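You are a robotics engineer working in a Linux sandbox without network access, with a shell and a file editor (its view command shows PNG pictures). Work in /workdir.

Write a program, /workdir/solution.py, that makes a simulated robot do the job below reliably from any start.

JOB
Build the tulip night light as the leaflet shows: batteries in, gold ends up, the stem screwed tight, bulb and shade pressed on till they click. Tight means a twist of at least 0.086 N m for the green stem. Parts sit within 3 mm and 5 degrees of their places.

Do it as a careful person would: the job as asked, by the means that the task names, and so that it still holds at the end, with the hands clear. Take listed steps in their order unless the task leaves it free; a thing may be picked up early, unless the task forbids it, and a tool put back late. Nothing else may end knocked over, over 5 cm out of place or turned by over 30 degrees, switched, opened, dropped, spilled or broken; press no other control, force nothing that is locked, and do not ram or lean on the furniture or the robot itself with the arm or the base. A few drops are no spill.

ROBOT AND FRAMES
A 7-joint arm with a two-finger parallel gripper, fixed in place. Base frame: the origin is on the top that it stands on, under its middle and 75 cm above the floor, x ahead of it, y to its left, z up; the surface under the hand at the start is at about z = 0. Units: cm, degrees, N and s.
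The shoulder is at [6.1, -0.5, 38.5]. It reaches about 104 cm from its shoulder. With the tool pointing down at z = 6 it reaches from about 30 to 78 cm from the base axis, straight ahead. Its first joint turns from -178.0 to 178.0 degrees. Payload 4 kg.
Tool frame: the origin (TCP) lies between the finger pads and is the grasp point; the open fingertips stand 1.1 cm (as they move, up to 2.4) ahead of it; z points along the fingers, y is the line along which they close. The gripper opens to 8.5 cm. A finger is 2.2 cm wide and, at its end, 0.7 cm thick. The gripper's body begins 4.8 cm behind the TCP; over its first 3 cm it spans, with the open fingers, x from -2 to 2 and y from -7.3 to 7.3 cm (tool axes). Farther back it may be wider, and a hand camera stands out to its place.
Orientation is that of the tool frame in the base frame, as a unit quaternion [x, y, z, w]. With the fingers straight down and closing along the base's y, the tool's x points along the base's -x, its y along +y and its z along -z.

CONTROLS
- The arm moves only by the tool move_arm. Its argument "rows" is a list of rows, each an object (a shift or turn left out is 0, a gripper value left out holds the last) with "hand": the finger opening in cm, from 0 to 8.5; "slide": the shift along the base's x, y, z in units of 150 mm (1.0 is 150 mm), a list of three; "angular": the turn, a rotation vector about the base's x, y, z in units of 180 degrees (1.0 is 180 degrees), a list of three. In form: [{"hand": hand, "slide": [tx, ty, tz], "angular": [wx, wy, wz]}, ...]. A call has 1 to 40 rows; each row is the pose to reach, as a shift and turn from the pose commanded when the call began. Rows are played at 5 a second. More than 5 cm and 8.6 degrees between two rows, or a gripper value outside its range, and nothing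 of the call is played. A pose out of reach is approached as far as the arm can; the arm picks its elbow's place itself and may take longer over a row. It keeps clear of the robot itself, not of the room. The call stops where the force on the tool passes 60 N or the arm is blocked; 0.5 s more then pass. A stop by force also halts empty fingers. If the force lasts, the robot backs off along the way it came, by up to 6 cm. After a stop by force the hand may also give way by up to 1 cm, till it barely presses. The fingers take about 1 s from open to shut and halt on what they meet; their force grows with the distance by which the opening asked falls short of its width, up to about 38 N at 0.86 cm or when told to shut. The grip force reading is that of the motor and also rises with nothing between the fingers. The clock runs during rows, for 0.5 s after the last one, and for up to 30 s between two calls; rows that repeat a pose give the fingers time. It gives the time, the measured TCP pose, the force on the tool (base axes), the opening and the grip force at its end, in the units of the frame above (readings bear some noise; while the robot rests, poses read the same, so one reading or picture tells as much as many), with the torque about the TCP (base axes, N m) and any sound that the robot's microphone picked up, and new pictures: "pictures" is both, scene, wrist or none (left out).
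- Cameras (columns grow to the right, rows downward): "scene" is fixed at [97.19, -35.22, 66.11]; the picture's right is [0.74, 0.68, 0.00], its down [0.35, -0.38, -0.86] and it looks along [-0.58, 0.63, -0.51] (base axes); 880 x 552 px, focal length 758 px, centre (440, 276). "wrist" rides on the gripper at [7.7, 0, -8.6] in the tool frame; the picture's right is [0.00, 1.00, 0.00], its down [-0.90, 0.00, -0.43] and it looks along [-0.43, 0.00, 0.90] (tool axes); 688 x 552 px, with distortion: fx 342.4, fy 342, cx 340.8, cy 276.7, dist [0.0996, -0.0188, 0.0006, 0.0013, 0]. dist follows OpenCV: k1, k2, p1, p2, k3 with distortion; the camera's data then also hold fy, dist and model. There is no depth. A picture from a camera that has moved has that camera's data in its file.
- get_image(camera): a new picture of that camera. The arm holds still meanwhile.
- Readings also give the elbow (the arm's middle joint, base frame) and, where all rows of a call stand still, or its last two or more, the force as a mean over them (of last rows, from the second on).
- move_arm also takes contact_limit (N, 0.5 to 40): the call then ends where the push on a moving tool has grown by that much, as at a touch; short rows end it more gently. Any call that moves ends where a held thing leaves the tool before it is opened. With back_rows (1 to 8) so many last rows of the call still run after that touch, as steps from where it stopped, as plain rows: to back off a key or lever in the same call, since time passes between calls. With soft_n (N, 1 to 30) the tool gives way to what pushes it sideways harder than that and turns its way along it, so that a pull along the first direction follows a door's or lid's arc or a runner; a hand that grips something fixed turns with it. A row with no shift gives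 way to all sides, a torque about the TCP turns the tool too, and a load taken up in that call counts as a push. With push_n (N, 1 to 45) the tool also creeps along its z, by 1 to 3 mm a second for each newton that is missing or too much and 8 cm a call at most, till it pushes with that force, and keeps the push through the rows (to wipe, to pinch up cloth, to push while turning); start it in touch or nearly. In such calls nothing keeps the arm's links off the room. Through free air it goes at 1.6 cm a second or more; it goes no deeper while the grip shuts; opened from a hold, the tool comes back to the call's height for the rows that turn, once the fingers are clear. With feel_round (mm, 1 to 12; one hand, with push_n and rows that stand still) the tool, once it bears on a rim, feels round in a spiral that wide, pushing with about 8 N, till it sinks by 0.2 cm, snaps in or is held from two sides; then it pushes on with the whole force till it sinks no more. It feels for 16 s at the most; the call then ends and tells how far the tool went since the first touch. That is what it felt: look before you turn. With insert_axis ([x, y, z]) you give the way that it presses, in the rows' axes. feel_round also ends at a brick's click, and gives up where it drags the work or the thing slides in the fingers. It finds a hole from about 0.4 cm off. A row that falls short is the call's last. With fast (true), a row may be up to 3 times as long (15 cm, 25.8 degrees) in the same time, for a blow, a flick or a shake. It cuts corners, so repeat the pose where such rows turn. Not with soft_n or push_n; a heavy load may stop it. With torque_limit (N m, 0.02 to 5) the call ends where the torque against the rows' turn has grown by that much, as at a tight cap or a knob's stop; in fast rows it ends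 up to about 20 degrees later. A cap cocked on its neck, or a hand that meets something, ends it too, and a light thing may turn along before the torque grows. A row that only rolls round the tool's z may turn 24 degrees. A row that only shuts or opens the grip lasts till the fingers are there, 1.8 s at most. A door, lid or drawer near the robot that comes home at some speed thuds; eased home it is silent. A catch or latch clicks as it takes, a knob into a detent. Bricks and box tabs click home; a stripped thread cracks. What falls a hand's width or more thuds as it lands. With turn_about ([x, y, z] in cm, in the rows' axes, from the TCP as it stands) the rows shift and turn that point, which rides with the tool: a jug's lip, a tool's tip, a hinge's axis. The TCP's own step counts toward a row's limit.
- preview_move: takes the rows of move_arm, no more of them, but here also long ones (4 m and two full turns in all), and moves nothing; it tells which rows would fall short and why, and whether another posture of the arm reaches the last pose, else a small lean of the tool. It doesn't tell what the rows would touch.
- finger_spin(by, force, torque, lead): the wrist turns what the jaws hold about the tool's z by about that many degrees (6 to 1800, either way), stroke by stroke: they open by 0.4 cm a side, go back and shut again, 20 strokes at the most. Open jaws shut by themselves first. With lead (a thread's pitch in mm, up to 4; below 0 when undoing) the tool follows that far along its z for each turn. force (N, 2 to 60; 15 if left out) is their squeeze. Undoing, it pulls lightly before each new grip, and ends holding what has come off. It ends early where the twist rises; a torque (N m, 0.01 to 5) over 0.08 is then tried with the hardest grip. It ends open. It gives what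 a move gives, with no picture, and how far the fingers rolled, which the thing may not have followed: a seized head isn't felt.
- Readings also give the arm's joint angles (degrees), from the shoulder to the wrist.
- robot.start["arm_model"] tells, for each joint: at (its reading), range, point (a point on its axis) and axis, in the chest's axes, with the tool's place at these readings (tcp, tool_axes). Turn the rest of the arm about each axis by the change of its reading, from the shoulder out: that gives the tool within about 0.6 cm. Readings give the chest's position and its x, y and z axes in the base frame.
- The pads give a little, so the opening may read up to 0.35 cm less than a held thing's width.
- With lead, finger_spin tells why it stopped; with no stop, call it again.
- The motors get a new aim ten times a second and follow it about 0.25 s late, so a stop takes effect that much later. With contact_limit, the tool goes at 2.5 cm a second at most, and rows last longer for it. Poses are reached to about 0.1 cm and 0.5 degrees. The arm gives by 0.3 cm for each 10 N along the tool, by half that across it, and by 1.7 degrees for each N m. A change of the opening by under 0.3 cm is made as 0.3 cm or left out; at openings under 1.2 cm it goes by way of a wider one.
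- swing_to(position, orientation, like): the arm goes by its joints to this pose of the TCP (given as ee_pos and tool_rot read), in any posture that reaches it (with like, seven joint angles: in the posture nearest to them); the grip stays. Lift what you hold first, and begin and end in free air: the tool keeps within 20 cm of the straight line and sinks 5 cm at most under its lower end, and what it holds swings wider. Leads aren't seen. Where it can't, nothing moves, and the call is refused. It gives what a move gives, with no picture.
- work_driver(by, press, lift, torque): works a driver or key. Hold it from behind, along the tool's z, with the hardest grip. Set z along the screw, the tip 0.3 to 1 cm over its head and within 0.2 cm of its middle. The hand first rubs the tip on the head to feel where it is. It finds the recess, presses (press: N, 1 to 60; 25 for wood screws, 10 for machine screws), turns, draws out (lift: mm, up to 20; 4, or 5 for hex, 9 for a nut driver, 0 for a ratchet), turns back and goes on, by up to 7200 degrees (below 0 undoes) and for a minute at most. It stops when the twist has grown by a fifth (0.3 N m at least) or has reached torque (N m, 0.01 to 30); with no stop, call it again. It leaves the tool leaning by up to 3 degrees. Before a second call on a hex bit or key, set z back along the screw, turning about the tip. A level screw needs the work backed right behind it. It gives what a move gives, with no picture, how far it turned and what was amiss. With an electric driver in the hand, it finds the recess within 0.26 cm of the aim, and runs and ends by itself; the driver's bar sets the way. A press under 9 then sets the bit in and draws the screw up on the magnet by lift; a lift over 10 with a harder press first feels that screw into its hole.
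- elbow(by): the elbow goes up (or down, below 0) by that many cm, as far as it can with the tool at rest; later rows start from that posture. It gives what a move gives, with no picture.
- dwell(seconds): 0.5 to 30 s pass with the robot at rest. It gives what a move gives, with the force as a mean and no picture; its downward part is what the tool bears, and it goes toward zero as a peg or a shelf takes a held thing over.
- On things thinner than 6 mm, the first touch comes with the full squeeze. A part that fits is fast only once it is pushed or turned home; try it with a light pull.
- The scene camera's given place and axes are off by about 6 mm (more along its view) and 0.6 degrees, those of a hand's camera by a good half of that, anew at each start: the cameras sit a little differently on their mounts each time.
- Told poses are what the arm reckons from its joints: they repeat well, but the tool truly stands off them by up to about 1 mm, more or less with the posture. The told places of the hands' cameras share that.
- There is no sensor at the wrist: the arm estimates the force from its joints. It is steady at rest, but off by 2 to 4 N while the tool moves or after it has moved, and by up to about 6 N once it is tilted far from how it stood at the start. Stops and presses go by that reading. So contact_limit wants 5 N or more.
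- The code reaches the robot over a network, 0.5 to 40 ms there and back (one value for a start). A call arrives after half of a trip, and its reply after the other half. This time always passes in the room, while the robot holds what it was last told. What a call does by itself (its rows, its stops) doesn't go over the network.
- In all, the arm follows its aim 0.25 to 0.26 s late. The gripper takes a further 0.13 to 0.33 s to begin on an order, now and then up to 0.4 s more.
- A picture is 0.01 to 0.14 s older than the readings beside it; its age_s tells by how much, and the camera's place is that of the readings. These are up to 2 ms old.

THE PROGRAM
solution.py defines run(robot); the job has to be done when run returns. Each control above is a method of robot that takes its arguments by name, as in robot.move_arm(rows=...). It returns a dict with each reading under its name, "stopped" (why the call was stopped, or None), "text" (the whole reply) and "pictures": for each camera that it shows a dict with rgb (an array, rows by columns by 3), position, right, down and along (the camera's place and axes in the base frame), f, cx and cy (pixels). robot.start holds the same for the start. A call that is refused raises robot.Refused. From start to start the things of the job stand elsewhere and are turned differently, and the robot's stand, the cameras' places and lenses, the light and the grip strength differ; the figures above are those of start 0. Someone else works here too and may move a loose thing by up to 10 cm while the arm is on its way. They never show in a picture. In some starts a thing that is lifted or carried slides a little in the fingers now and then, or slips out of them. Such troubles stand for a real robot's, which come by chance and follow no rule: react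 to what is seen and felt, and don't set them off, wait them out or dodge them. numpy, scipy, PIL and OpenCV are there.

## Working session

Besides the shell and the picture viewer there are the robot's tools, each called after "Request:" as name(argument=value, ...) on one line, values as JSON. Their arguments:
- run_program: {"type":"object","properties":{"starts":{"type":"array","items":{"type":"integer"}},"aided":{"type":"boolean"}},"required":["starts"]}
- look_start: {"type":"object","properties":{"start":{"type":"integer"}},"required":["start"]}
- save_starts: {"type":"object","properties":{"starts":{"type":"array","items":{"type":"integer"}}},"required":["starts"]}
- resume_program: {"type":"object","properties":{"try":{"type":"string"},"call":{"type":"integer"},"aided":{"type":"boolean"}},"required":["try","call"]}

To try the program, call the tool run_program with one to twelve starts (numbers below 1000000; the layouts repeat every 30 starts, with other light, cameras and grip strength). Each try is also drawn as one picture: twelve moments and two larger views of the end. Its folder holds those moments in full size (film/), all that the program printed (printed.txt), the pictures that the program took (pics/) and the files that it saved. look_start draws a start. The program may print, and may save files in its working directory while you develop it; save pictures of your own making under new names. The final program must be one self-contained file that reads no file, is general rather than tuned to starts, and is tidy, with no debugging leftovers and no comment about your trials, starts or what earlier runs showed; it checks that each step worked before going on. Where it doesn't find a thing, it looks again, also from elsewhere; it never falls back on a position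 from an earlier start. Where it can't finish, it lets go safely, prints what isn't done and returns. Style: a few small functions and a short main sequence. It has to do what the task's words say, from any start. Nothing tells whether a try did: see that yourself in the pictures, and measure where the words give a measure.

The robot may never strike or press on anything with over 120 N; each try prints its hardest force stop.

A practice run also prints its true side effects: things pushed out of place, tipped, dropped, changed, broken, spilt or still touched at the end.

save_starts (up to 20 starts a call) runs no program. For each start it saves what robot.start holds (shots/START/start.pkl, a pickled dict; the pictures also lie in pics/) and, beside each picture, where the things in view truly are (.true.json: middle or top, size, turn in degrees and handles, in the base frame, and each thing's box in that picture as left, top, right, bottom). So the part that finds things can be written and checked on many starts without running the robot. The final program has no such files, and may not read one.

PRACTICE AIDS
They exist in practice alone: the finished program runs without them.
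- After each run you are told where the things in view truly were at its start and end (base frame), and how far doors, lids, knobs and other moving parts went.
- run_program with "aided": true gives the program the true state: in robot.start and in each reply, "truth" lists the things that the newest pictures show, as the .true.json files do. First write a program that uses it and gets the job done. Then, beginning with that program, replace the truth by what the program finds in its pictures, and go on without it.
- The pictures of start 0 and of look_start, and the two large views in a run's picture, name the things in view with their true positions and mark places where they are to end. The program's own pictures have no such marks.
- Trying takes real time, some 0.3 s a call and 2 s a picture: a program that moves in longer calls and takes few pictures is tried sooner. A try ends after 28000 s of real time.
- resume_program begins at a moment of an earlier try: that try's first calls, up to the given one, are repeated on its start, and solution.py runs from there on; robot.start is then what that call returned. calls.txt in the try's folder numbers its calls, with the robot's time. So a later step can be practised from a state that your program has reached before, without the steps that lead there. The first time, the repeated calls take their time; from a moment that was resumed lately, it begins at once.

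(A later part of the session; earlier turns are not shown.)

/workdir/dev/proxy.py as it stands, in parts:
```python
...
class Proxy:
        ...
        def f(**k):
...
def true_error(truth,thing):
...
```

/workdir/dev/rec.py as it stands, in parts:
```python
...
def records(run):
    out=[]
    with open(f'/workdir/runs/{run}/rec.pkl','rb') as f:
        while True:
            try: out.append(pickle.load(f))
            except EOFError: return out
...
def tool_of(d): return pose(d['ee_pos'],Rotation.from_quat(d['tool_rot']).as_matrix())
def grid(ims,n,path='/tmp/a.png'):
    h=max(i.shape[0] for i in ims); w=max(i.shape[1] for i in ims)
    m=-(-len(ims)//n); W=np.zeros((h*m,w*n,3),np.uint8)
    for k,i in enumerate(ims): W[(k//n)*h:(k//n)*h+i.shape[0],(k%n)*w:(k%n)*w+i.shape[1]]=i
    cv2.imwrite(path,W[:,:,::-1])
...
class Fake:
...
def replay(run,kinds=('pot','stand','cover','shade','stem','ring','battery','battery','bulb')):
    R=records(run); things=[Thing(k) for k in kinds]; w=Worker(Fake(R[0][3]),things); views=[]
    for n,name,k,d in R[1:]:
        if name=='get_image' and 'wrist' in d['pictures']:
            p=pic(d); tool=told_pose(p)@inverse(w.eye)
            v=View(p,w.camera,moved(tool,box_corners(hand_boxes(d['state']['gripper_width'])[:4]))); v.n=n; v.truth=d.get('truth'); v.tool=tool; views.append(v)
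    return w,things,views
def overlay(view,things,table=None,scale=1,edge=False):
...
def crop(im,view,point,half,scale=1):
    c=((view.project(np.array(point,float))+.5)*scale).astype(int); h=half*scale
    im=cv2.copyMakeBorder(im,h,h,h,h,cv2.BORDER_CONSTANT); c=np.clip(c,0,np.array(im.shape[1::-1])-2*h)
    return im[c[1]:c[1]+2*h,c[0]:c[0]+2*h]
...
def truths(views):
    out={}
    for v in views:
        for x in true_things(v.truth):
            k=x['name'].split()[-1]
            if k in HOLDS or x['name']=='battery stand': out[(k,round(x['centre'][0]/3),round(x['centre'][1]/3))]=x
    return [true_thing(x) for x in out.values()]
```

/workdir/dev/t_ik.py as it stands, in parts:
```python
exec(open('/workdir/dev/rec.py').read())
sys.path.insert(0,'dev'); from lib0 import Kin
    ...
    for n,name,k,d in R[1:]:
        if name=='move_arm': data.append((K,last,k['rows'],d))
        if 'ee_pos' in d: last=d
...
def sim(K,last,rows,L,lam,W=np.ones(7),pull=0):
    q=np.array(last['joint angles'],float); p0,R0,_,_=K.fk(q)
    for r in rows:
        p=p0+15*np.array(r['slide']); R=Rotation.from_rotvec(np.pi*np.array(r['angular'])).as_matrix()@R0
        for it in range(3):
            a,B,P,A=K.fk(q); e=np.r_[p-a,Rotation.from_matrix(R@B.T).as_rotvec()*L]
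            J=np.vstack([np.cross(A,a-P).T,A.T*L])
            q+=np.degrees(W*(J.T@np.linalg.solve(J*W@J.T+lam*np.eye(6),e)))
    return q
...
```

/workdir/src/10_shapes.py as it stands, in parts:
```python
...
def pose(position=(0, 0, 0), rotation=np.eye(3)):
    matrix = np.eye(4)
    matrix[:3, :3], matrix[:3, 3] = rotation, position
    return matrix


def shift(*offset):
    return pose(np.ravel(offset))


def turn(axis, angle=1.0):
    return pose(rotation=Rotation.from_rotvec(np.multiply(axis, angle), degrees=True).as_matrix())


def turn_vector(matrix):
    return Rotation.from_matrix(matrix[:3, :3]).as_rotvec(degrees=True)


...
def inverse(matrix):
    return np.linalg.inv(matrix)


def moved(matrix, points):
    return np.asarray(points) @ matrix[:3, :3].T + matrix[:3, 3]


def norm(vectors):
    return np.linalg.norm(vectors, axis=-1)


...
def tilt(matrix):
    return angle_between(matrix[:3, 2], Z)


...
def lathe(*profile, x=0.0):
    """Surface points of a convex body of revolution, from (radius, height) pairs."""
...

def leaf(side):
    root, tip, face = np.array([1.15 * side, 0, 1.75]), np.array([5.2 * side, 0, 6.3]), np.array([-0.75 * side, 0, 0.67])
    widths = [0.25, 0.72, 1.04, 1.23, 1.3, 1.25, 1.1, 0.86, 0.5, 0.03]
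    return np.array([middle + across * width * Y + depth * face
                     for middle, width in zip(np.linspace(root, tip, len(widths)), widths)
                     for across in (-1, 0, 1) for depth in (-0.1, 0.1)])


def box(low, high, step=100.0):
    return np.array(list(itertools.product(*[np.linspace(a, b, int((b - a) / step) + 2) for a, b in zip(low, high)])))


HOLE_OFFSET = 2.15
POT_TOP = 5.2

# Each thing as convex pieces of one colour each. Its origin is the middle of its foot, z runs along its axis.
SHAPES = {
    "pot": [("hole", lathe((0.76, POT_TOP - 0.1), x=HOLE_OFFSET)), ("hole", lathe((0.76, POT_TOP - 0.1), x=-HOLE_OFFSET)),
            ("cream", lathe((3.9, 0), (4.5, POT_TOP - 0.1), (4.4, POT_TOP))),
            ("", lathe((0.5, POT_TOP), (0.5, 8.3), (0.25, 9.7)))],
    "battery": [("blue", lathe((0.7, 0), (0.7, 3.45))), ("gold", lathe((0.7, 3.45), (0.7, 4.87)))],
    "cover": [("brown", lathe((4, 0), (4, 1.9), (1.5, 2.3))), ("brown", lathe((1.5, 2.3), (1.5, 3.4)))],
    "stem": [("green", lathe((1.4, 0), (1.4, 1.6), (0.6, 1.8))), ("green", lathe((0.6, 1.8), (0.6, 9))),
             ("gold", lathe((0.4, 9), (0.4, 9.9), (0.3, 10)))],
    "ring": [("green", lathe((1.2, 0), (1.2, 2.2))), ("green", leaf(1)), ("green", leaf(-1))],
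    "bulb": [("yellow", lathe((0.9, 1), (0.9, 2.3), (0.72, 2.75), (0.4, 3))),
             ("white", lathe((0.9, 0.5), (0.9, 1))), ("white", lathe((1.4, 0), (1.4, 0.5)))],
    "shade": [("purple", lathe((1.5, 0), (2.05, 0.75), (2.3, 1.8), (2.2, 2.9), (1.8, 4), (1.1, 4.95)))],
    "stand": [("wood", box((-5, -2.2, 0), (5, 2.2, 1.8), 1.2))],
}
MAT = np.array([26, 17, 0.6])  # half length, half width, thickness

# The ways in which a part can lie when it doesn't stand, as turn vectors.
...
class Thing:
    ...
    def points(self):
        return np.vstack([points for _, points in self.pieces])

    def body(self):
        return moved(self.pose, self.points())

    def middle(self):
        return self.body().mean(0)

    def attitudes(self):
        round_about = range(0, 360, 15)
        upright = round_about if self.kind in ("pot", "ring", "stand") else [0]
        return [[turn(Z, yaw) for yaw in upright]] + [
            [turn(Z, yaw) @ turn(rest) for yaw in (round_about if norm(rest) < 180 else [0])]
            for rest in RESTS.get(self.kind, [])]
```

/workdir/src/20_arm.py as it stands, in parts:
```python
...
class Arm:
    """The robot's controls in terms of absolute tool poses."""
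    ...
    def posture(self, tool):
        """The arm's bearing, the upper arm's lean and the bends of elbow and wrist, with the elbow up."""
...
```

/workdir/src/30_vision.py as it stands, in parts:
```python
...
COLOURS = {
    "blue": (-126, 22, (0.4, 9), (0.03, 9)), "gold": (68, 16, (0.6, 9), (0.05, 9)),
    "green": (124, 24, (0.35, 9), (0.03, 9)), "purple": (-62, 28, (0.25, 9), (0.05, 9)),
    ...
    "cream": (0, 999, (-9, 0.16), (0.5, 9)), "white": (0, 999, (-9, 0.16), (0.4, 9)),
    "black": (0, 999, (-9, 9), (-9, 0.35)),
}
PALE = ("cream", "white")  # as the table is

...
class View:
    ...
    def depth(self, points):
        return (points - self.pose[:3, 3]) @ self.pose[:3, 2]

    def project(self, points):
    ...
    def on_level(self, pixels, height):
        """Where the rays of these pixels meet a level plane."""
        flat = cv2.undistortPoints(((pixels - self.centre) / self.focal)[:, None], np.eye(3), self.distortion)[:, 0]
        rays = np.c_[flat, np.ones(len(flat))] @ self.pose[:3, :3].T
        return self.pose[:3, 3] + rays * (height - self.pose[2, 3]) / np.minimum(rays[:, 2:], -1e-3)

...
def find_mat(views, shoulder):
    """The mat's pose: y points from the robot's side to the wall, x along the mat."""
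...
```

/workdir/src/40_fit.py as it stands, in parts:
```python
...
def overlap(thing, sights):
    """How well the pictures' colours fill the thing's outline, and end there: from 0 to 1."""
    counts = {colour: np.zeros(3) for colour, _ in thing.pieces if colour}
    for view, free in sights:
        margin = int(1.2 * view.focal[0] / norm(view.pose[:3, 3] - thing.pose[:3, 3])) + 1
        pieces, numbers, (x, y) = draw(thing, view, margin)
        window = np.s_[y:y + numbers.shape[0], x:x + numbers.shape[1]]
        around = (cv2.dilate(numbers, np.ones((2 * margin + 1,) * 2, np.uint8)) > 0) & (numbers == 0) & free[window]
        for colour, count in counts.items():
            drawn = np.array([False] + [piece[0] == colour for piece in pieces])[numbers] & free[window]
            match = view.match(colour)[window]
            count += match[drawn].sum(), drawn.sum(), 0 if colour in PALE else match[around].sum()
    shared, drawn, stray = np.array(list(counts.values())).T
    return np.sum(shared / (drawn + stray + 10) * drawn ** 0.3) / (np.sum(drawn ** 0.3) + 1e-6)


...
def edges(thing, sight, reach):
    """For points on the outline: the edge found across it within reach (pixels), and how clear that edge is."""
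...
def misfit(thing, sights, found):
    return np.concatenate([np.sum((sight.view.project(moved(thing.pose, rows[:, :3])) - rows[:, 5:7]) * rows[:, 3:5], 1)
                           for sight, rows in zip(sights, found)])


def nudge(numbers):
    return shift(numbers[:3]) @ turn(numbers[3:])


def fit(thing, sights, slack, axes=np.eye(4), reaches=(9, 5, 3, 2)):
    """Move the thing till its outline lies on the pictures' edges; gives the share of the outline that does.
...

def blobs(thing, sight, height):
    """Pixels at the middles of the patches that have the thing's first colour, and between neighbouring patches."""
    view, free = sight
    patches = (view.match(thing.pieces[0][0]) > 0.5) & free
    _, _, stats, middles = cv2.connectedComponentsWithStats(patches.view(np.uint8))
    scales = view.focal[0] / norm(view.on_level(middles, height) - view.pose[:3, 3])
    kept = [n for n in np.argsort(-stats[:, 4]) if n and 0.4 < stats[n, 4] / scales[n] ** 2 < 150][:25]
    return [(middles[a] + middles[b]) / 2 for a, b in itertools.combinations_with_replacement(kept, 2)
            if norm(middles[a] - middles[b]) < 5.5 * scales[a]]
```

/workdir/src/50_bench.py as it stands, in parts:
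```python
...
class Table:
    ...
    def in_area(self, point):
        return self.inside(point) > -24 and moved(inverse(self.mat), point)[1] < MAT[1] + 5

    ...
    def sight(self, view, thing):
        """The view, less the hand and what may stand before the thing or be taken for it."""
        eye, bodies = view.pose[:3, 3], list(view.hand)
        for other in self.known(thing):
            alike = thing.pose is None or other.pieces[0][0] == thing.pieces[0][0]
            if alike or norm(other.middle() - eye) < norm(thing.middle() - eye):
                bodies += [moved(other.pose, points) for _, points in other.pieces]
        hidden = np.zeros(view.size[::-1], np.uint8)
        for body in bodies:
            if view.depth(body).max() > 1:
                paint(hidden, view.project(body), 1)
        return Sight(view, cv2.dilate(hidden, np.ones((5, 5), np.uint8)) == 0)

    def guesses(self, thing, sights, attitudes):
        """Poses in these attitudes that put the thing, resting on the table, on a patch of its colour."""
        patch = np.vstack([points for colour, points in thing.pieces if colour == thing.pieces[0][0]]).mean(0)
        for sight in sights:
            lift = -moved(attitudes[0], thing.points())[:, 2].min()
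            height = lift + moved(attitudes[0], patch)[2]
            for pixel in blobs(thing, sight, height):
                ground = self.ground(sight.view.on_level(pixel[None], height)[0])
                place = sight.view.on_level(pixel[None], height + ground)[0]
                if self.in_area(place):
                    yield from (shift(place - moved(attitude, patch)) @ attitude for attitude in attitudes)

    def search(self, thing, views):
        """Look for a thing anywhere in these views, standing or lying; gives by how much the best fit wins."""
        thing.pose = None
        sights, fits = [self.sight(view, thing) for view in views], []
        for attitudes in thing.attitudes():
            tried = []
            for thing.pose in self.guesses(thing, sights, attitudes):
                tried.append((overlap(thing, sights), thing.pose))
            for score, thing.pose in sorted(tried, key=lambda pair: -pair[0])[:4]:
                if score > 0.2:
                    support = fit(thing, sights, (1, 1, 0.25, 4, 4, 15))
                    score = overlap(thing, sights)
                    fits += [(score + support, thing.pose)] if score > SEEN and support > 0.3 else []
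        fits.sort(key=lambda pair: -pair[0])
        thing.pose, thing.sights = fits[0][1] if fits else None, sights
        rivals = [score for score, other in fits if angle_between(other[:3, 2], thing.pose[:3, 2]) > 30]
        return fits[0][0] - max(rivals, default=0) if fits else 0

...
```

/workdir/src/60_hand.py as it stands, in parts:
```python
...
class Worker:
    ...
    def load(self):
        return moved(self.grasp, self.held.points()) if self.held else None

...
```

View /tmp/a.png

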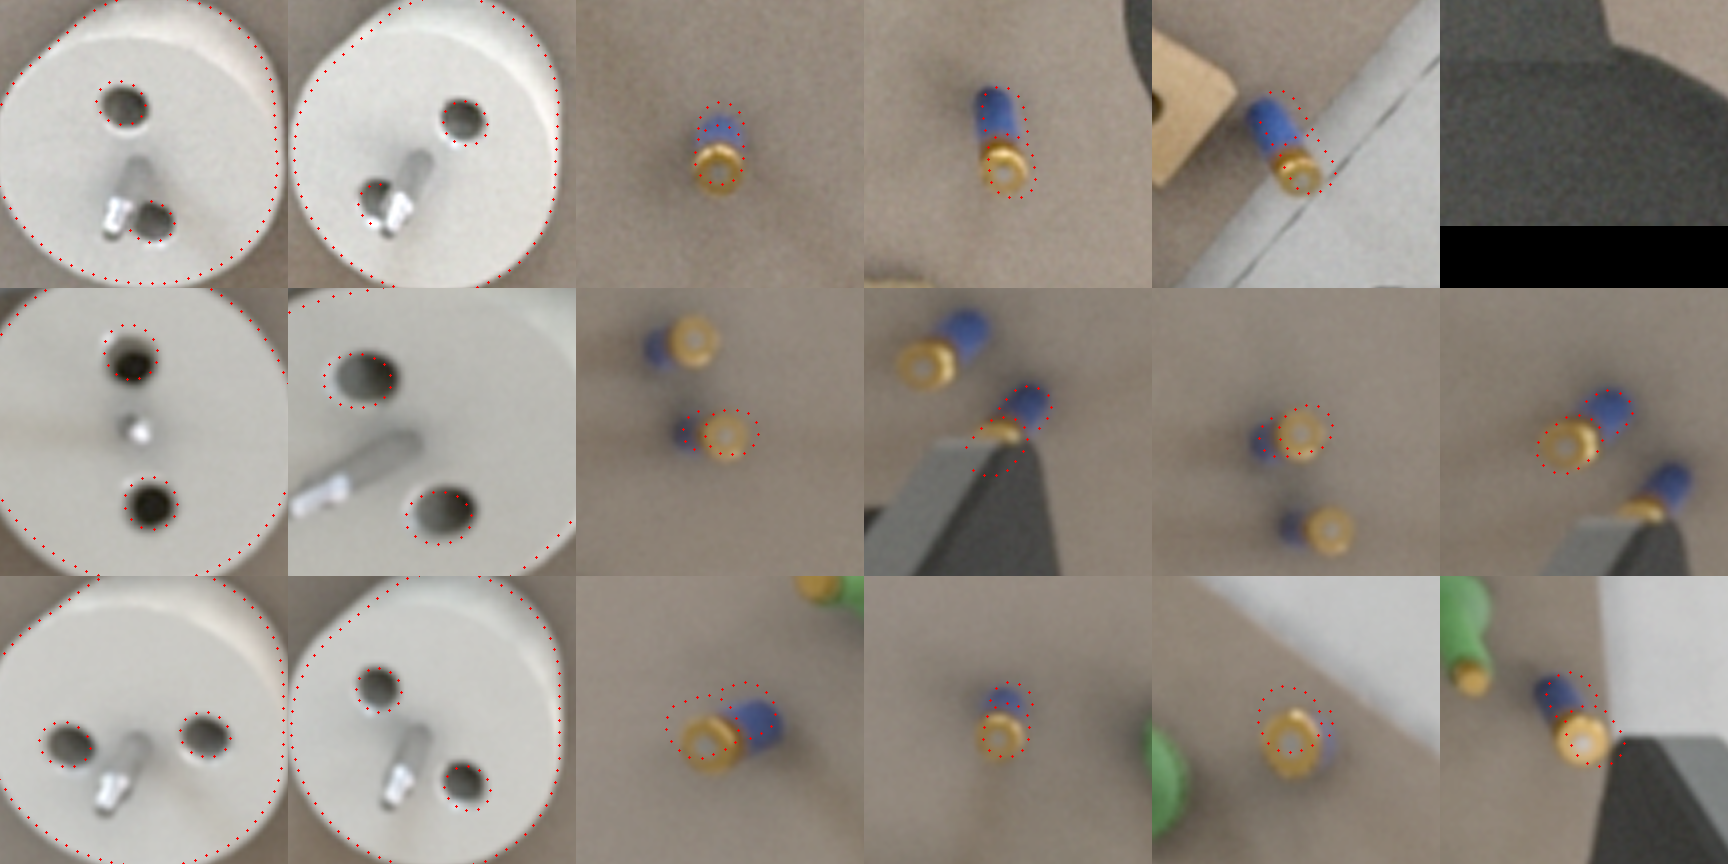

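```bash
cd /workdir && cat > dev/bundle.py <<'E'
exec(open('/workdir/dev/rec.py').read())
import copy
PROF={
 'pot':[('hole',[(0.76,5.1)],2.15),('hole',[(0.76,5.1)],-2.15),('cream',[(3.9,0),(4.5,5.1),(4.4,5.2)],0),('',[(0.5,5.2),(0.5,8.3),(0.25,9.7)],0)],
 'battery':[('blue',[(0.7,0),(0.7,3.45)],0),('gold',[(0.7,3.45),(0.7,4.87)],0)],
 'cover':[('brown',[(4,0),(4,1.9),(1.5,2.3)],0),('brown',[(1.5,2.3),(1.5,3.4)],0)],
 'stem':[('green',[(1.4,0),(1.4,1.6),(0.6,1.8)],0),('green',[(0.6,1.8),(0.6,9)],0),('gold',[(0.4,9),(0.4,9.9),(0.3,10)],0)],
 'bulb':[('yellow',[(0.9,1),(0.9,2.3),(0.72,2.75),(0.4,3)],0),('white',[(0.9,.5),(0.9,1)],0),('white',[(1.4,0),(1.4,.5)],0)],
 'shade':[('purple',[(1.5,0),(2.05,.75),(2.3,1.8),(2.2,2.9),(1.8,4),(1.1,4.95)],0)],
}
if os.path.exists('/workdir/dev/prof.json'): PROF=json.load(open('/workdir/dev/prof.json'))
idx={}; n=0
for k,P in PROF.items():
    for i,(c,pr,x) in enumerate(P):
        for j in range(len(pr)): idx[k,i,j]=n; n+=2
NS=n+1  # + hole offset
def build(k): return [(c,lathe(*map(tuple,pr),x=x)) for c,pr,x in PROF[k]]
def shape_jac(k,spots):
    "d spot / d shape params"
    D=np.zeros((len(spots),3,NS))
    if k not in PROF: return D
    for m,p in enumerate(spots):
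        best=None
        for i,(c,pr,x) in enumerate(PROF[k]):
            if not c: continue
            r=math.hypot(p[0]-x,p[1]); q=np.array([r,p[2]]); pr=np.array(pr,float)
            for j in range(max(1,len(pr)-1)):
                j2=min(j+1,len(pr)-1); a,b=pr[j],pr[j2]; t=np.clip((q-a)@(b-a)/((b-a)@(b-a)+1e-9),0,1); d=norm(a+t*(b-a)-q)
                if best is None or d<best[0]: best=(d,i,j,j2,t,np.array([p[0]-x,p[1],0])/(r+1e-9),x)
        d,i,j,j2,t,e,x=best
        for jj,wt in ((j,1-t),(j2,t)):
            D[m,:,idx[k,i,jj]]+=wt*e; D[m,:,idx[k,i,jj]+1]+=wt*Z
        if x: D[m,:,-1]=np.sign(x)*X
    return D
runs=[]
for run in sys.argv[1:]:
    w,_,V=replay(run); w.table.mat,_=find_mat(V[:2],w.arm.shoulder); T=truths(V); w.table.things=T
    runs.append((w,V,[t for t in T if tilt(t.pose)<1 and t.kind!='stand'],np.zeros(8)))
for it,reach in enumerate((6,4,3,2,2,2)):
    rows=[];base=NS; prior=[np.r_[np.full(NS,.15)]]; x0=[np.zeros(NS)]
    for k,P in PROF.items():
        for i,(c,pr,x) in enumerate(P):
            for j,(r,z) in enumerate(pr):
                if z==0: prior[0][idx[k,i,j]+1]=1e-4
    blocks=[]
    for w,V,T,acc in runs:
        cb=base; base+=8; prior.append(np.array([.3,.3,.3,.5,.5,.5,.0001 if 'nof' in os.environ else .01,.0001])); x0.append(acc.copy())
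        for t in T:
            if t.kind in PROF: t.pieces=build(t.kind)
            if not hasattr(t,'acc'): t.acc=np.zeros(3)
            tb=base; base+=3; prior.append(np.array([.05,.05,1])); x0.append(t.acc.copy()); blocks.append((t,tb))
            for v in V:
                if v.depth(t.middle())<5: continue
                s=w.table.sight(v,t); f=edges(t,s,reach); f=f[f[:,7]>.08]
                if len(f)<6: continue
                e=misfit(t,[s],[f]); res=lambda P:np.sum((v.project(P)-f[:,5:7])*f[:,3:5],1)
                P=moved(t.pose,f[:,:3]); G=np.stack([(res(P+.01*a)-e)/.01 for a in np.eye(3)],1)
                Js=np.einsum('ni,nik->nk',G@t.pose[:3,:3],shape_jac(t.kind,f[:,:3]))
                m=w.camera.mount; Jc=[]
                for a in np.eye(6): w.camera.mount=m@nudge(a*.01); Jc.append((res(P)-e)/.01)
                w.camera.mount=m; Jc.append(np.sum((v.project(P)-v.centre)*f[:,3:5],1)); Jc.append(0*e)
                Jt=np.c_[G[:,:2],np.sum(G*np.cross(Z,P-t.pose[:3,3]),1)*np.pi/180]
                rows.append((e,f[:,7],Js,cb,np.array(Jc).T,tb,Jt,t.kind))
        blocks.append((w,cb))
    N=base; prior=np.concatenate(prior); x0=np.concatenate(x0)
    J=np.zeros((sum(len(r[0]) for r in rows),N),np.float32); a=0
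    for e,c,Js,cb,Jc,tb,Jt,k in rows:
        b=a+len(e); J[a:b,:NS]=Js; J[a:b,cb:cb+8]=Jc; J[a:b,tb:tb+3]=Jt; a=b
    e=np.concatenate([r[0] for r in rows]); c=np.concatenate([r[1] for r in rows]); kinds=np.concatenate([[r[7]]*len(r[0]) for r in rows]); d=np.zeros(N)
    for _ in range(6):
        wt=c/(1+((e+J@d)/(.3*reach))**2)/(.35*reach)**2
        d=-np.linalg.solve((J.T*wt)@J+np.diag(prior**-2.),(J.T*wt)@e+x0/prior**2)
    r=e+J@d; print(it,len(e),{k:round(float(np.median(np.abs(r[kinds==k]))),2) for k in set(kinds.tolist())})
    for (k,i,j),n in idx.items():
        p=PROF[k][i][1]; p[j]=(p[j][0]+d[n],p[j][1]+d[n+1])
    for i,sg in ((0,1),(1,-1)): c_,p,x=PROF['pot'][i]; PROF['pot'][i]=(c_,p,x+sg*d[NS-1])
    for o,b in blocks:
        if isinstance(o,Thing): o.acc+=d[b:b+3]; o.pose=shift(d[b],d[b+1],0)@o.pose@turn(Z,d[b+2])
        else:
            o.camera.mount=o.camera.mount@nudge(d[b:b+6]); rr=[r for r in runs if r[0] is o][0]; rr[3][:]+=d[b:b+8]
            for v in rr[1]: v.focal=v.focal*(1+d[b+6])
for w,V,T,acc in runs: print(acc[:6],'focal %.4f'%acc[6])
for k,P in PROF.items(): print(k,[(c,np.round(pr,2).tolist(),round(x,2)) for c,pr,x in P])
ims=[]
for k in ('pot','battery','cover','stem','ring','bulb','shade'):
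    c=[(norm(t.middle()-v.pose[:3,3])+.03*norm(v.project(t.middle())-v.centre),i,w,t,v) for w,V,T,_ in runs for t in T if t.kind==k for i,v in enumerate(V)]
    for _,_,w,t,v in sorted(c,key=lambda c:c[:2])[:3]:
        h,sc={'battery':(40,4),'bulb':(32,5),'shade':(53,3)}.get(k,(80,2))
        ims.append(crop(overlay(v,[t],w.table,sc,True),v,t.middle(),h,sc))
grid(ims,6)
E
time python3 dev/bundle.py 011_start3 011_start17 011_start26
```

```text
0 15770 {'pot': 0.35, 'stem': 0.41, 'shade': 0.51, 'ring': 0.92, 'bulb': 0.49, 'battery': 0.39, 'cover': 0.35}
1 16173 {'pot': 0.19, 'stem': 0.32, 'shade': 0.4, 'ring': 0.79, 'bulb': 0.31, 'battery': 0.27, 'cover': 0.33}
2 16176 {'pot': 0.19, 'stem': 0.31, 'shade': 0.37, 'ring': 0.77, 'bulb': 0.29, 'battery': 0.26, 'cover': 0.31}
3 15867 {'pot': 0.17, 'stem': 0.3, 'shade': 0.33, 'ring': 0.66, 'bulb': 0.26, 'battery': 0.25, 'cover': 0.28}
4 15868 {'pot': 0.17, 'stem': 0.3, 'shade': 0.34, 'ring': 0.65, 'bulb': 0.26, 'battery': 0.25, 'cover': 0.28}
5 15847 {'pot': 0.16, 'stem': 0.3, 'shade': 0.34, 'ring': 0.64, 'bulb': 0.26, 'battery': 0.25, 'cover': 0.27}
[ 0.18 -0.1  -0.02  0.11 -0.02 -0.09] focal -0.0014
[-0.12 -0.11  0.49 -0.51  0.2  -0.09] focal 0.0013
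[ 0.05  0.36 -0.63  0.29 -0.02  0.1 ] focal 0.0016
pot [('hole', [[0.75, 5.03]], np.float64(2.1)), ('hole', [[0.75, 5.03]], np.float64(-2.1)), ('cream', [[4.19, 0.15], [4.71, 4.92], [4.62, 5.17]], 0), ('', [[0.5, 5.2], [0.5, 8.3], [0.25, 9.7]], 0)]
battery [('blue', [[0.67, -0.01], [0.67, 3.47]], 0), ('gold', [[0.68, 3.54], [0.7, 4.82]], 0)]
cover [('brown', [[4.01, -0.02], [3.98, 1.82], [1.49, 2.31]], 0), ('brown', [[1.5, 2.3], [2.99, 2.71]], 0)]
stem [('green', [[1.38, -0.04], [1.41, 1.7], [0.68, 1.83]], 0), ('green', [[0.57, 1.8], [0.59, 8.81]], 0), ('gold', [[0.42, 8.97], [0.42, 9.7], [0.32, 9.94]], 0)]
bulb [('yellow', [[0.91, 1.14], [0.9, 2.23], [0.75, 2.68], [0.4, 2.97]], 0), ('white', [[0.97, 0.47], [0.9, 1.0]], 0), ('white', [[1.43, 0.37], [1.41, 0.41]], 0)]
shade [('purple', [[1.68, 0.0], [2.22, 0.62], [2.46, 1.83], [2.33, 3.35], [2.05, 4.08], [1.28, 5.21]], 0)]
real	0m34.821s
user	0m35.616s
sys	0m1.629s
```

View /tmp/a.png

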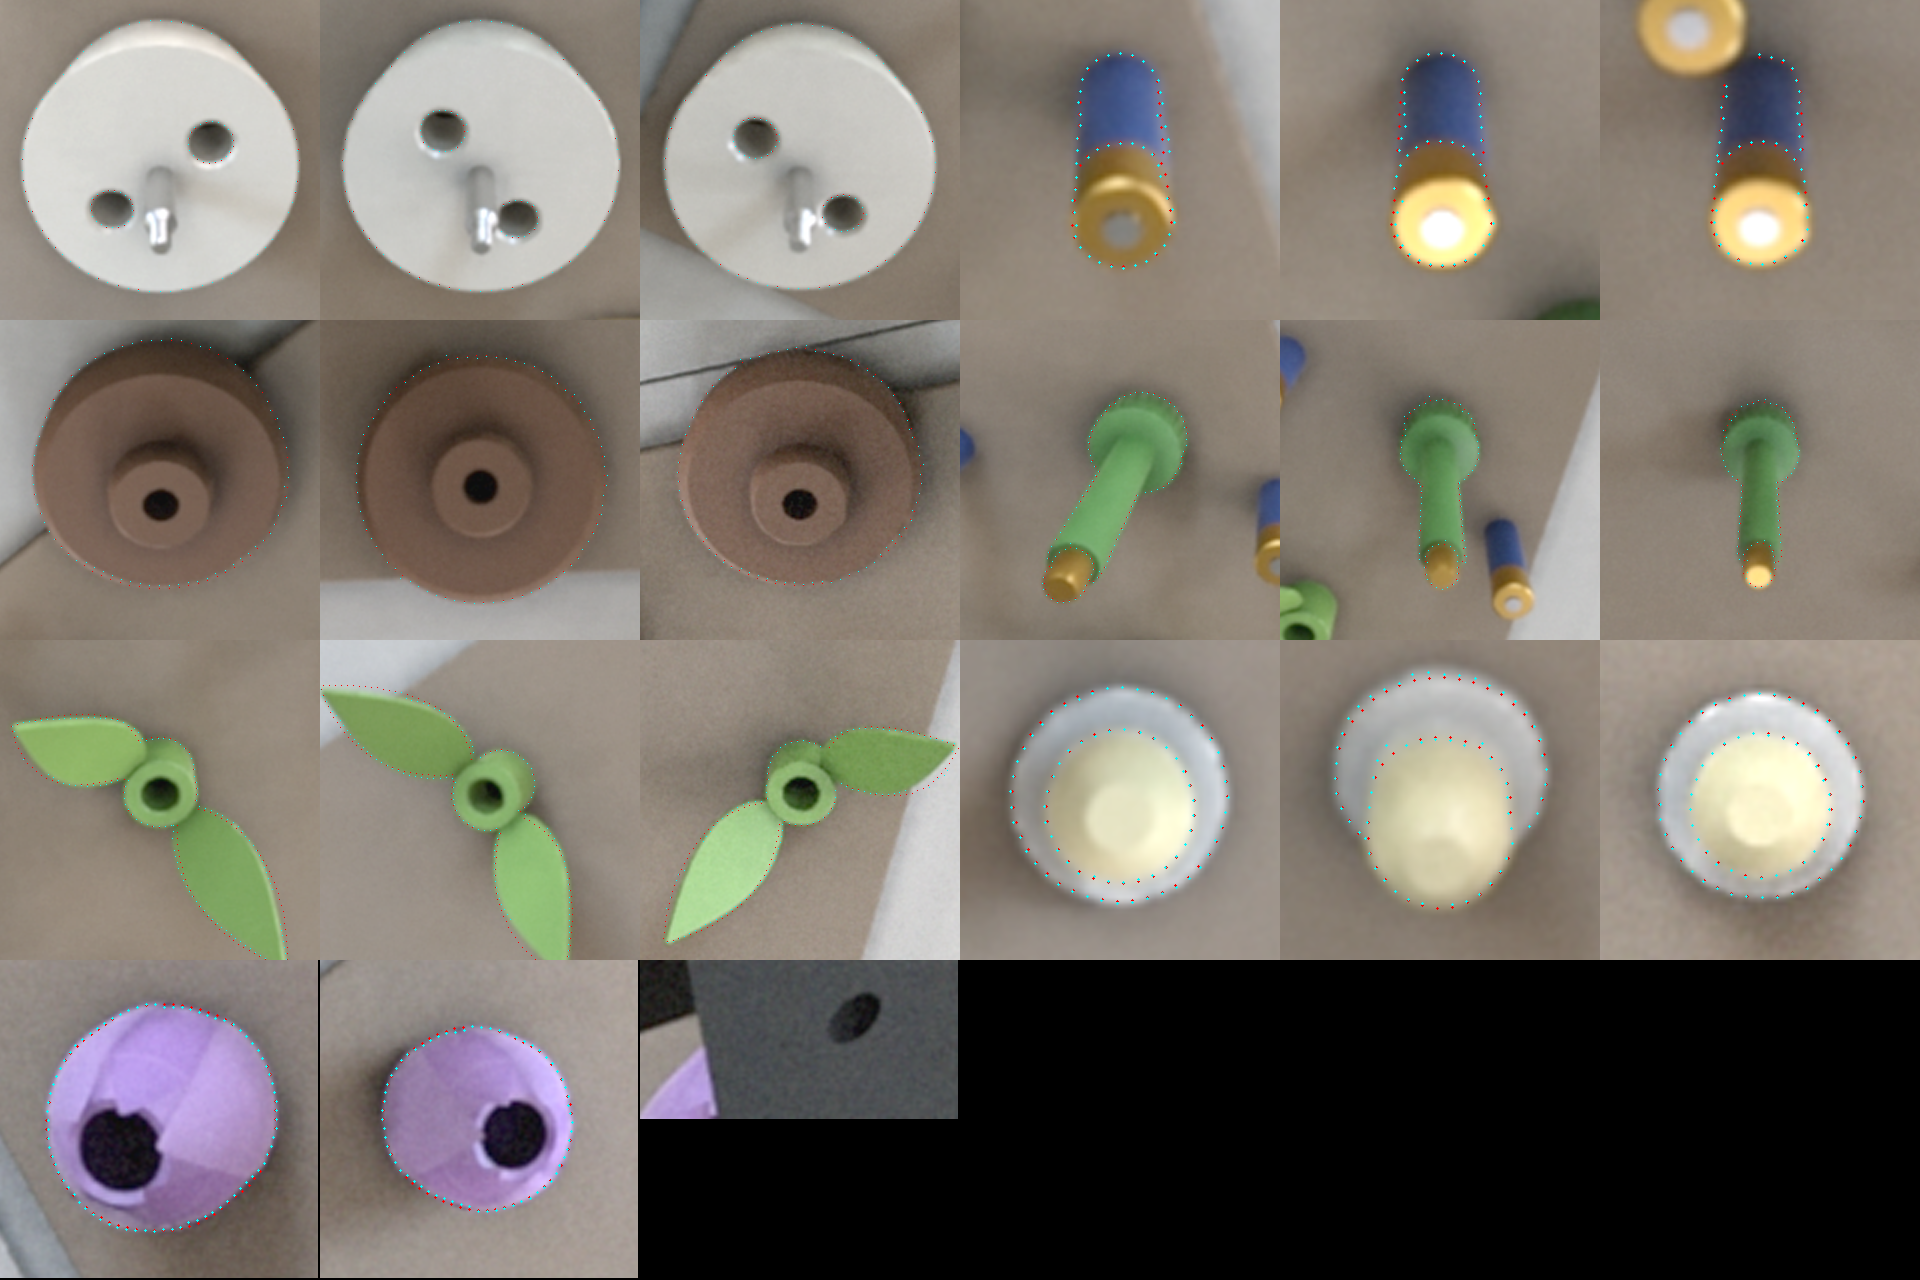

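```bash
cd /workdir && python3 - <<'E'
s=open('src/10_shapes.py').read()
a=s.index('def leaf(side):'); b=s.index('def box(')
s=s[:a]+'''LEAF = [1.15, 1.75, 5.2, 6.3, 0.25, 0.72, 1.04, 1.23, 1.3, 1.25, 1.1, 0.86, 0.5, 0.03, 0.1]


def leaf(side):
    root, tip = np.array([LEAF[0] * side, 0, LEAF[1]]), np.array([LEAF[2] * side, 0, LEAF[3]])
    face = np.array([-0.75 * side, 0, 0.67])
    widths = LEAF[4:14]
    return np.array([middle + across * width * Y + depth * face
                     for middle, width in zip(np.linspace(root, tip, len(widths)), widths)
                     for across in (-1, 0, 1) for depth in (-LEAF[14], LEAF[14])])


'''+s[b:]
a=s.index('HOLE_OFFSET = '); b=s.index('MAT = ')
s=s[:a]+'''HOLE_OFFSET = 2.1
POT_TOP = 5.2

# Each thing as convex pieces of one colour each. Its origin is the middle of its foot, z runs along its axis.
SHAPES = {
    "pot": [("hole", lathe((0.75, 5.03), x=HOLE_OFFSET)), ("hole", lathe((0.75, 5.03), x=-HOLE_OFFSET)),
            ("cream", lathe((4.17, 0), (4.71, 4.92), (4.62, 5.17))), ("", lathe((0.5, POT_TOP), (0.5, 8.3), (0.25, 9.7)))],
    "battery": [("blue", lathe((0.68, 0), (0.68, 3.5))), ("gold", lathe((0.69, 3.5), (0.7, 4.82)))],
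    "cover": [("brown", lathe((4, 0), (4, 1.82), (1.5, 2.2))), ("brown", lathe((1.5, 2.2), (1.5, 3.4))),
              ("dark", lathe((0.53, 3.4)))],
    "stem": [("green", lathe((1.38, 0), (1.41, 1.7), (0.6, 1.83))), ("green", lathe((0.58, 1.8), (0.59, 8.81))),
             ("gold", lathe((0.42, 8.9), (0.42, 9.7), (0.32, 9.94)))],
    "ring": [("green", lathe((1.2, 0), (1.2, 2.2))), ("green", leaf(1)), ("green", leaf(-1)), ("", lathe((0.7, 2.2)))],
    "bulb": [("yellow", lathe((0.9, 1.1), (0.9, 2.23), (0.75, 2.68), (0.4, 2.97))),
             ("white", lathe((0.92, 0.5), (0.9, 1.1))), ("white", lathe((1.41, 0), (1.41, 0.45)))],
    "shade": [("purple", lathe((1.65, 0), (2.15, 0.65), (2.4, 1.83), (2.27, 3.2), (1.95, 4.05), (1.25, 5.1))),
              ("dark", lathe((1.0, 4.7))), ("dark", lathe((0.9, 0)))],
    "stand": [("wood", box((-5, -2.2, 0), (5, 2.2, 1.8), 1.2))],
}
'''+s[b:]
open('src/10_shapes.py','w').write(s)
s=open('src/30_vision.py').read()
s=s.replace('"gold": (68, 16, (0.6, 9), (0.05, 9))','"gold": (74, 24, (0.45, 9), (0.05, 9))')
s=s.replace('''    "black": (0, 999, (-9, 9), (-9, 0.35)),
}
PALE = ("cream", "white")  # as the table is''','''    "black": (0, 999, (-9, 9), (-9, 0.35)), "dark": (0, 999, (-9, 9), (-9, 0.17)),
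}
COMMON = ("cream", "white", "dark")  # colours that the table and the shadows have too''')
open('src/30_vision.py','w').write(s)
s=open('src/40_fit.py').read()
s=s.replace('PALE','COMMON')
a=s.index('        around = (cv2'); b=s.index('    shared, drawn, stray')
s=s[:a]+'''        plain = (cv2.morphologyEx(numbers, cv2.MORPH_GRADIENT, np.ones((3, 3))) == 0) & free[window]
        around = (cv2.dilate(numbers, np.ones((2 * margin + 1,) * 2)) > 0) & (numbers == 0) & plain
        for colour, count in counts.items():
            drawn = np.array([False] + [piece[0] == colour for piece in pieces])[numbers] & plain
            match = view.match(colour)[window]
            count += match[drawn].sum(), drawn.sum(), 0 if colour in COMMON else match[around].sum()
'''+s[b:]
s=s.replace("(drawn + stray + 10)","(drawn + stray + 3)")
a=s.index('def blobs(')
s=s[:a]+'''def patches(sight, colour, height):
    """Pixels at the middles of the patches of a colour, and halfway between neighbouring patches."""
    view, free = sight
    _, _, stats, middles = cv2.connectedComponentsWithStats(((view.match(colour) > 0.5) & free).view(np.uint8))
    scales = view.focal[0] / norm(view.on_level(middles, height) - view.pose[:3, 3])
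    kept = [n for n in np.argsort(-stats[:, 4]) if n and 0.3 < stats[n, 4] / scales[n] ** 2 < 150][:50]
    return [(middles[a] + middles[b]) / 2 for a, b in itertools.combinations_with_replacement(kept, 2)
            if norm(middles[a] - middles[b]) < 5.5 * scales[a]]
'''
open('src/40_fit.py','w').write(s)
import json
json.dump({
 'pot':[('hole',[(0.75,5.03)],2.1),('hole',[(0.75,5.03)],-2.1),('cream',[(4.17,0),(4.71,4.92),(4.62,5.17)],0),('',[(0.5,5.2),(0.5,8.3),(0.25,9.7)],0)],
 'battery':[('blue',[(0.68,0),(0.68,3.5)],0),('gold',[(0.69,3.5),(0.7,4.82)],0)],
 'cover':[('brown',[(4,0),(4,1.82),(1.5,2.2)],0),('brown',[(1.5,2.2),(1.5,3.4)],0),('dark',[(.53,3.4)],0)],
 'stem':[('green',[(1.38,0),(1.41,1.7),(0.6,1.83)],0),('green',[(0.58,1.8),(0.59,8.81)],0),('gold',[(0.42,8.9),(0.42,9.7),(0.32,9.94)],0)],
 'bulb':[('yellow',[(0.9,1.1),(0.9,2.23),(0.75,2.68),(0.4,2.97)],0),('white',[(0.92,.5),(0.9,1.1)],0),('white',[(1.41,0),(1.41,.45)],0)],
 'shade':[('purple',[(1.65,0),(2.15,.65),(2.4,1.83),(2.27,3.2),(1.95,4.05),(1.25,5.1)],0),('dark',[(1.0,4.7)],0),('dark',[(.9,0)],0)]},open('dev/prof.json','w'))
E
cat > dev/t_leaf.py <<'E'
exec(open('/workdir/dev/rec.py').read())
from scipy.optimize import minimize
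M={'011_start3':[0.18,-0.1,-0.02,0.11,-0.02,-0.09],'011_start17':[-0.12,-0.11,0.49,-0.51,0.2,-0.09],'011_start26':[0.05,0.36,-0.63,0.29,-0.02,0.1]}
ims=[];D=[]
for run in M:
    w,_,V=replay(run); w.table.mat,_=find_mat(V[:2],w.arm.shoulder); w.table.things=T=truths(V)
    pot=[t for t in T if t.kind=='pot'][0]
    print('%.2f'%fit(pot,[w.table.sight(v,pot) for v in V[:5]],(.5,.5,.02,.3,.3,5,.3,.3,.3,.4,.4,.4)), true_error(V[1].truth,pot), w.camera.mount[:3,3]-M[run][:3],turn_vector(w.camera.mount)-M[run][3:])
    w.camera.mount=nudge(np.array(M[run]))
    for t in T:
        near=sorted(V,key=lambda v:norm(t.middle()-v.pose[:3,3])+.03*norm(v.project(t.middle())-v.centre))
        if t.kind=='shade':
            w.table.search(t,near[:2]); print(true_error(near[0].truth,t))
            for v in near[:2]: ims.append(crop(overlay(v,[t],w.table,5,True),v,t.middle(),55,5))
        if t.kind=='ring': D.append((t,[w.table.sight(v,t) for v in near[:5]]))
grid(ims,3)
def cost(x):
    LEAF[:]=x; c=[]
    for t,S in D:
        t.pieces=[("green", lathe((x[15], 0), (x[15], x[16]))), ("green", leaf(1)), ("green", leaf(-1))]
        f=[edges(t,s,3) for s in S]; e=misfit(t,S,f); cl=np.concatenate([r[:,7] for r in f]); c.append(np.log1p(e[cl>.1]**2/.25))
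    return np.concatenate(c).mean()
x=np.array(LEAF+[1.2,2.2]); 
for t,S in D: fit(t,S,(.3,.3,.02,.2,.2,3))
best=cost(x)
for step in (.1,.05,.05,.025,.025):
    for i in range(len(x)):
        for sg in (1,-1):
            while True:
                y=x.copy(); y[i]+=sg*step; c=cost(y)
                if c<best-1e-3 and y[i]>0: x,best=y,c
                else: break
    cost(x)
    for t,S in D: fit(t,S,(.3,.3,.02,.2,.2,3))
    best=cost(x); print(round(best,3),x)
R=records('011_start17'); a=Arm(Fake(R[0][3]))
for n,name,k,d in R:
    if name=='move_arm' and abs(d['joint angles'][2])<9:
        t=tool_of(d); b,u,e,_=a.posture(t); F=turn(Z,b)@turn(Y,u+e)
        print(np.round(d['joint angles']),np.round([b,u,e]),Rotation.from_matrix((inverse(F)@t@turn(Z,180))[:3,:3]).as_euler('ZYZ',degrees=True).round())
E
time python3 dev/t_leaf.py
```

```text
0.92 pot [29.96 40.62  5.44] tilt 0.4 ERR [ 0.06  0.02 -0.06] true tilt 0 dyaw -0 [ 0.03 -0.03  0.01] [-0.06 -0.06  0.09]Traceback (most recent call last):
  File "/workdir/dev/t_leaf.py", line 13, in <module>
    w.table.search(t,near[:2]); print(true_error(near[0].truth,t))
    ~~~~~~~~~~~~~~^^^^^^^^^^^^
  File "<string>", line 675, in search
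  File "<string>", line 663, in guesses
NameError: name 'blobs' is not defined. Did you mean: 'glob'?

real	0m2.577s
user	0m2.539s
sys	0m0.184s
```

View /tmp/a.png

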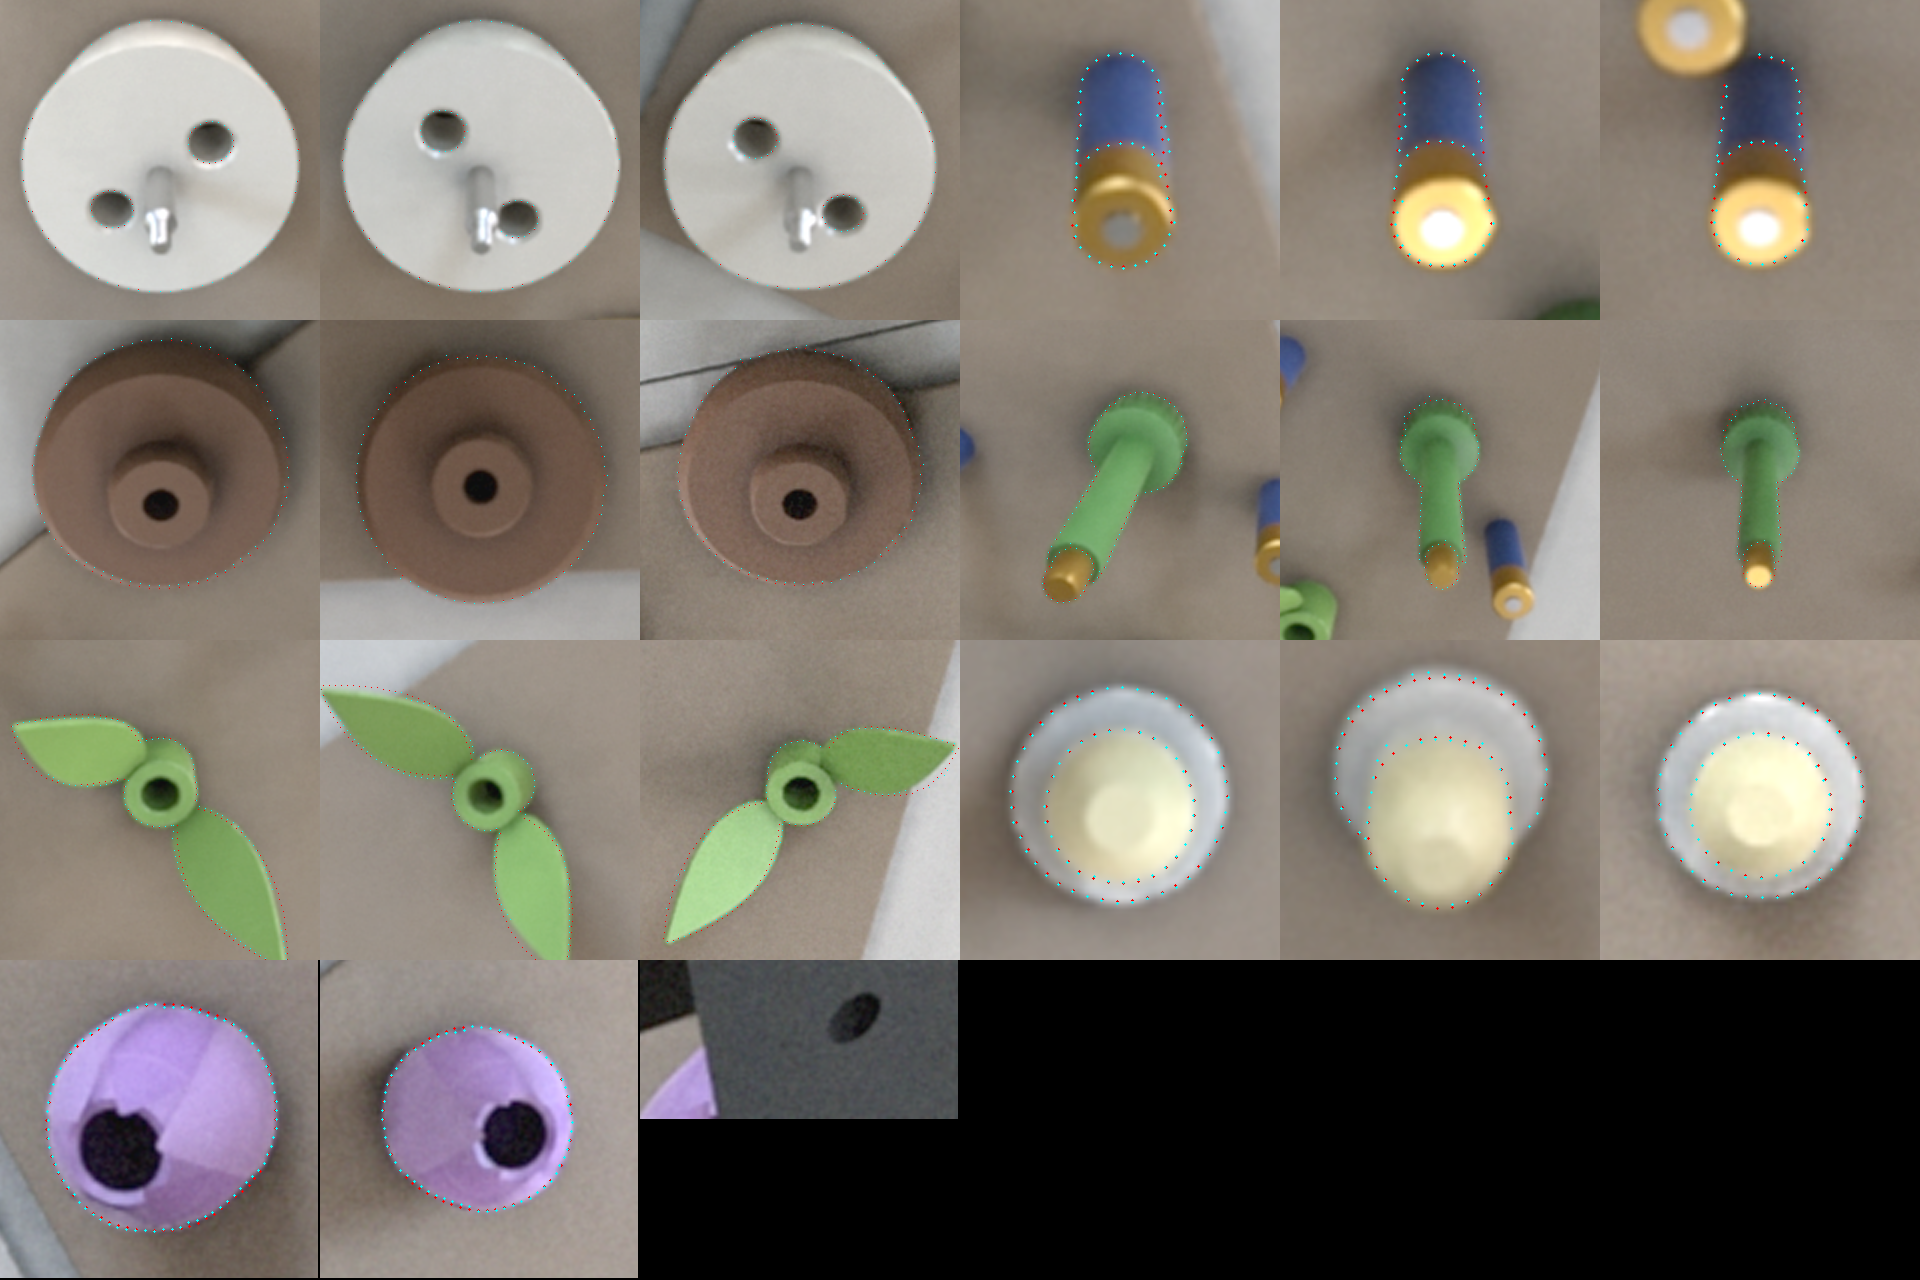

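```bash
cd /workdir && python3 - <<'E'
s=open('src/50_bench.py').read()
a=s.index('    def guesses('); b=s.index('    def search(')
s=s[:a]+'''    def guesses(self, thing, sights, attitudes):
        """Poses in these attitudes that put the thing, resting on the table, on a patch of one of its colours."""
        lift = -moved(attitudes[0], thing.points())[:, 2].min()
        for sight, colour in itertools.product(sights, thing.colours()[:2]):
            middle = np.vstack([points for own, points in thing.pieces if own == colour]).mean(0)
            height = lift + moved(attitudes[0], middle)[2]
            for pixel in patches(sight, colour, height):
                ground = self.ground(sight.view.on_level(pixel[None], height)[0])
                place = sight.view.on_level(pixel[None], height + ground)[0]
                if self.in_area(place):
                    yield from (shift(place - moved(attitude, middle)) @ attitude for attitude in attitudes)

'''+s[b:]
s=s.replace("other.pieces[0][0] == thing.pieces[0][0]","other.colours()[0] == thing.colours()[0]")
open('src/50_bench.py','w').write(s)
s=open('src/10_shapes.py').read()
s=s.replace('''    def body(self):''','''    def colours(self):
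        """Those of its colours by which it can be told from its surroundings."""
        return list(dict.fromkeys(colour for colour, _ in self.pieces if colour and colour not in COMMON))

    def body(self):''')
open('src/10_shapes.py','w').write(s)
E
time python3 dev/t_leaf.py
```

```text
0.92 pot [29.96 40.62  5.44] tilt 0.4 ERR [ 0.06  0.02 -0.06] true tilt 0 dyaw -0 [ 0.03 -0.03  0.01] [-0.06 -0.06  0.09]
shade [47.01  0.55  2.24] tilt 105.3 ERR [ 0.11  0.05 -0.06] true tilt 109
0.94 pot [ 62.8  -16.18   5.44] tilt 0.3 ERR [-0.1   0.02 -0.06] true tilt 0 dyaw 0 [-0.   -0.    0.05] [ 0.01  0.01 -0.06]
shade [ 52.43 -48.1    2.58] tilt 179.2 ERR [-0.07 -0.   -0.12] true tilt 180
0.94 pot [ 61.48 -13.84   5.44] tilt 0.4 ERR [-0.02 -0.04 -0.06] true tilt 0 dyaw -0 [-0.01 -0.01  0.03] [-0.01  0.03 -0.01]
shade [ 78.62 -20.69   2.58] tilt 170.7 ERR [-0.08 -0.09 -0.72] true tilt 0
0.791 [1.05 1.65 5.   6.1  0.35 0.72 1.14 1.13 1.3  1.15 1.   0.86 0.6  0.23 0.1  1.2  2.2 ]
0.593 [1.05 1.65 4.95 6.05 0.35 0.72 1.09 1.13 1.35 1.2  1.05 0.81 0.55 0.23 0.1  1.2  2.2 ]
0.55 [1.05 1.65 4.95 6.05 0.3  0.77 1.09 1.13 1.3  1.2  1.05 0.81 0.55 0.23 0.1  1.2  2.2 ]
0.533 [1.05 1.67 4.98 6.05 0.3  0.77 1.11 1.13 1.3  1.2  1.05 0.78 0.55 0.23 0.1  1.2  2.18]
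0.52 [1.07 1.7  4.98 6.05 0.3  0.77 1.11 1.13 1.3  1.2  1.05 0.78 0.55 0.23 0.1  1.2  2.18]
[-21.  53.  -8.  65.   7.  62. -33.] [-17.  53.  65.] [-0. 62. 29.]
[-30.  60.   3.  47.  -3.  72. -56.] [-30.  60.  47.] [ 0. 73. 57.]
[-21.  47.  -8.  84.  34.  51.  16.] [-17.  47.  84.] [-26.  49. -21.]
[-35.  52.   1.  74.  -0.  54. -29.] [-36.  52.  74.] [-0. 53. 29.]
[-29.  48.  -2.  82.   2.  50. -30.] [-27.  48.  82.] [ 0. 50. 29.]
[-36.  57.  -8.  60.   8.  64.  -4.] [-32.  56.  60.] [-0. 64. -0.]
[-30.  49.  -8. 100. -10. -10. -43.] [-25.  49. 101.] [ 165.   10. -108.]
real	0m16.739s
user	0m16.472s
sys	0m0.559s
```

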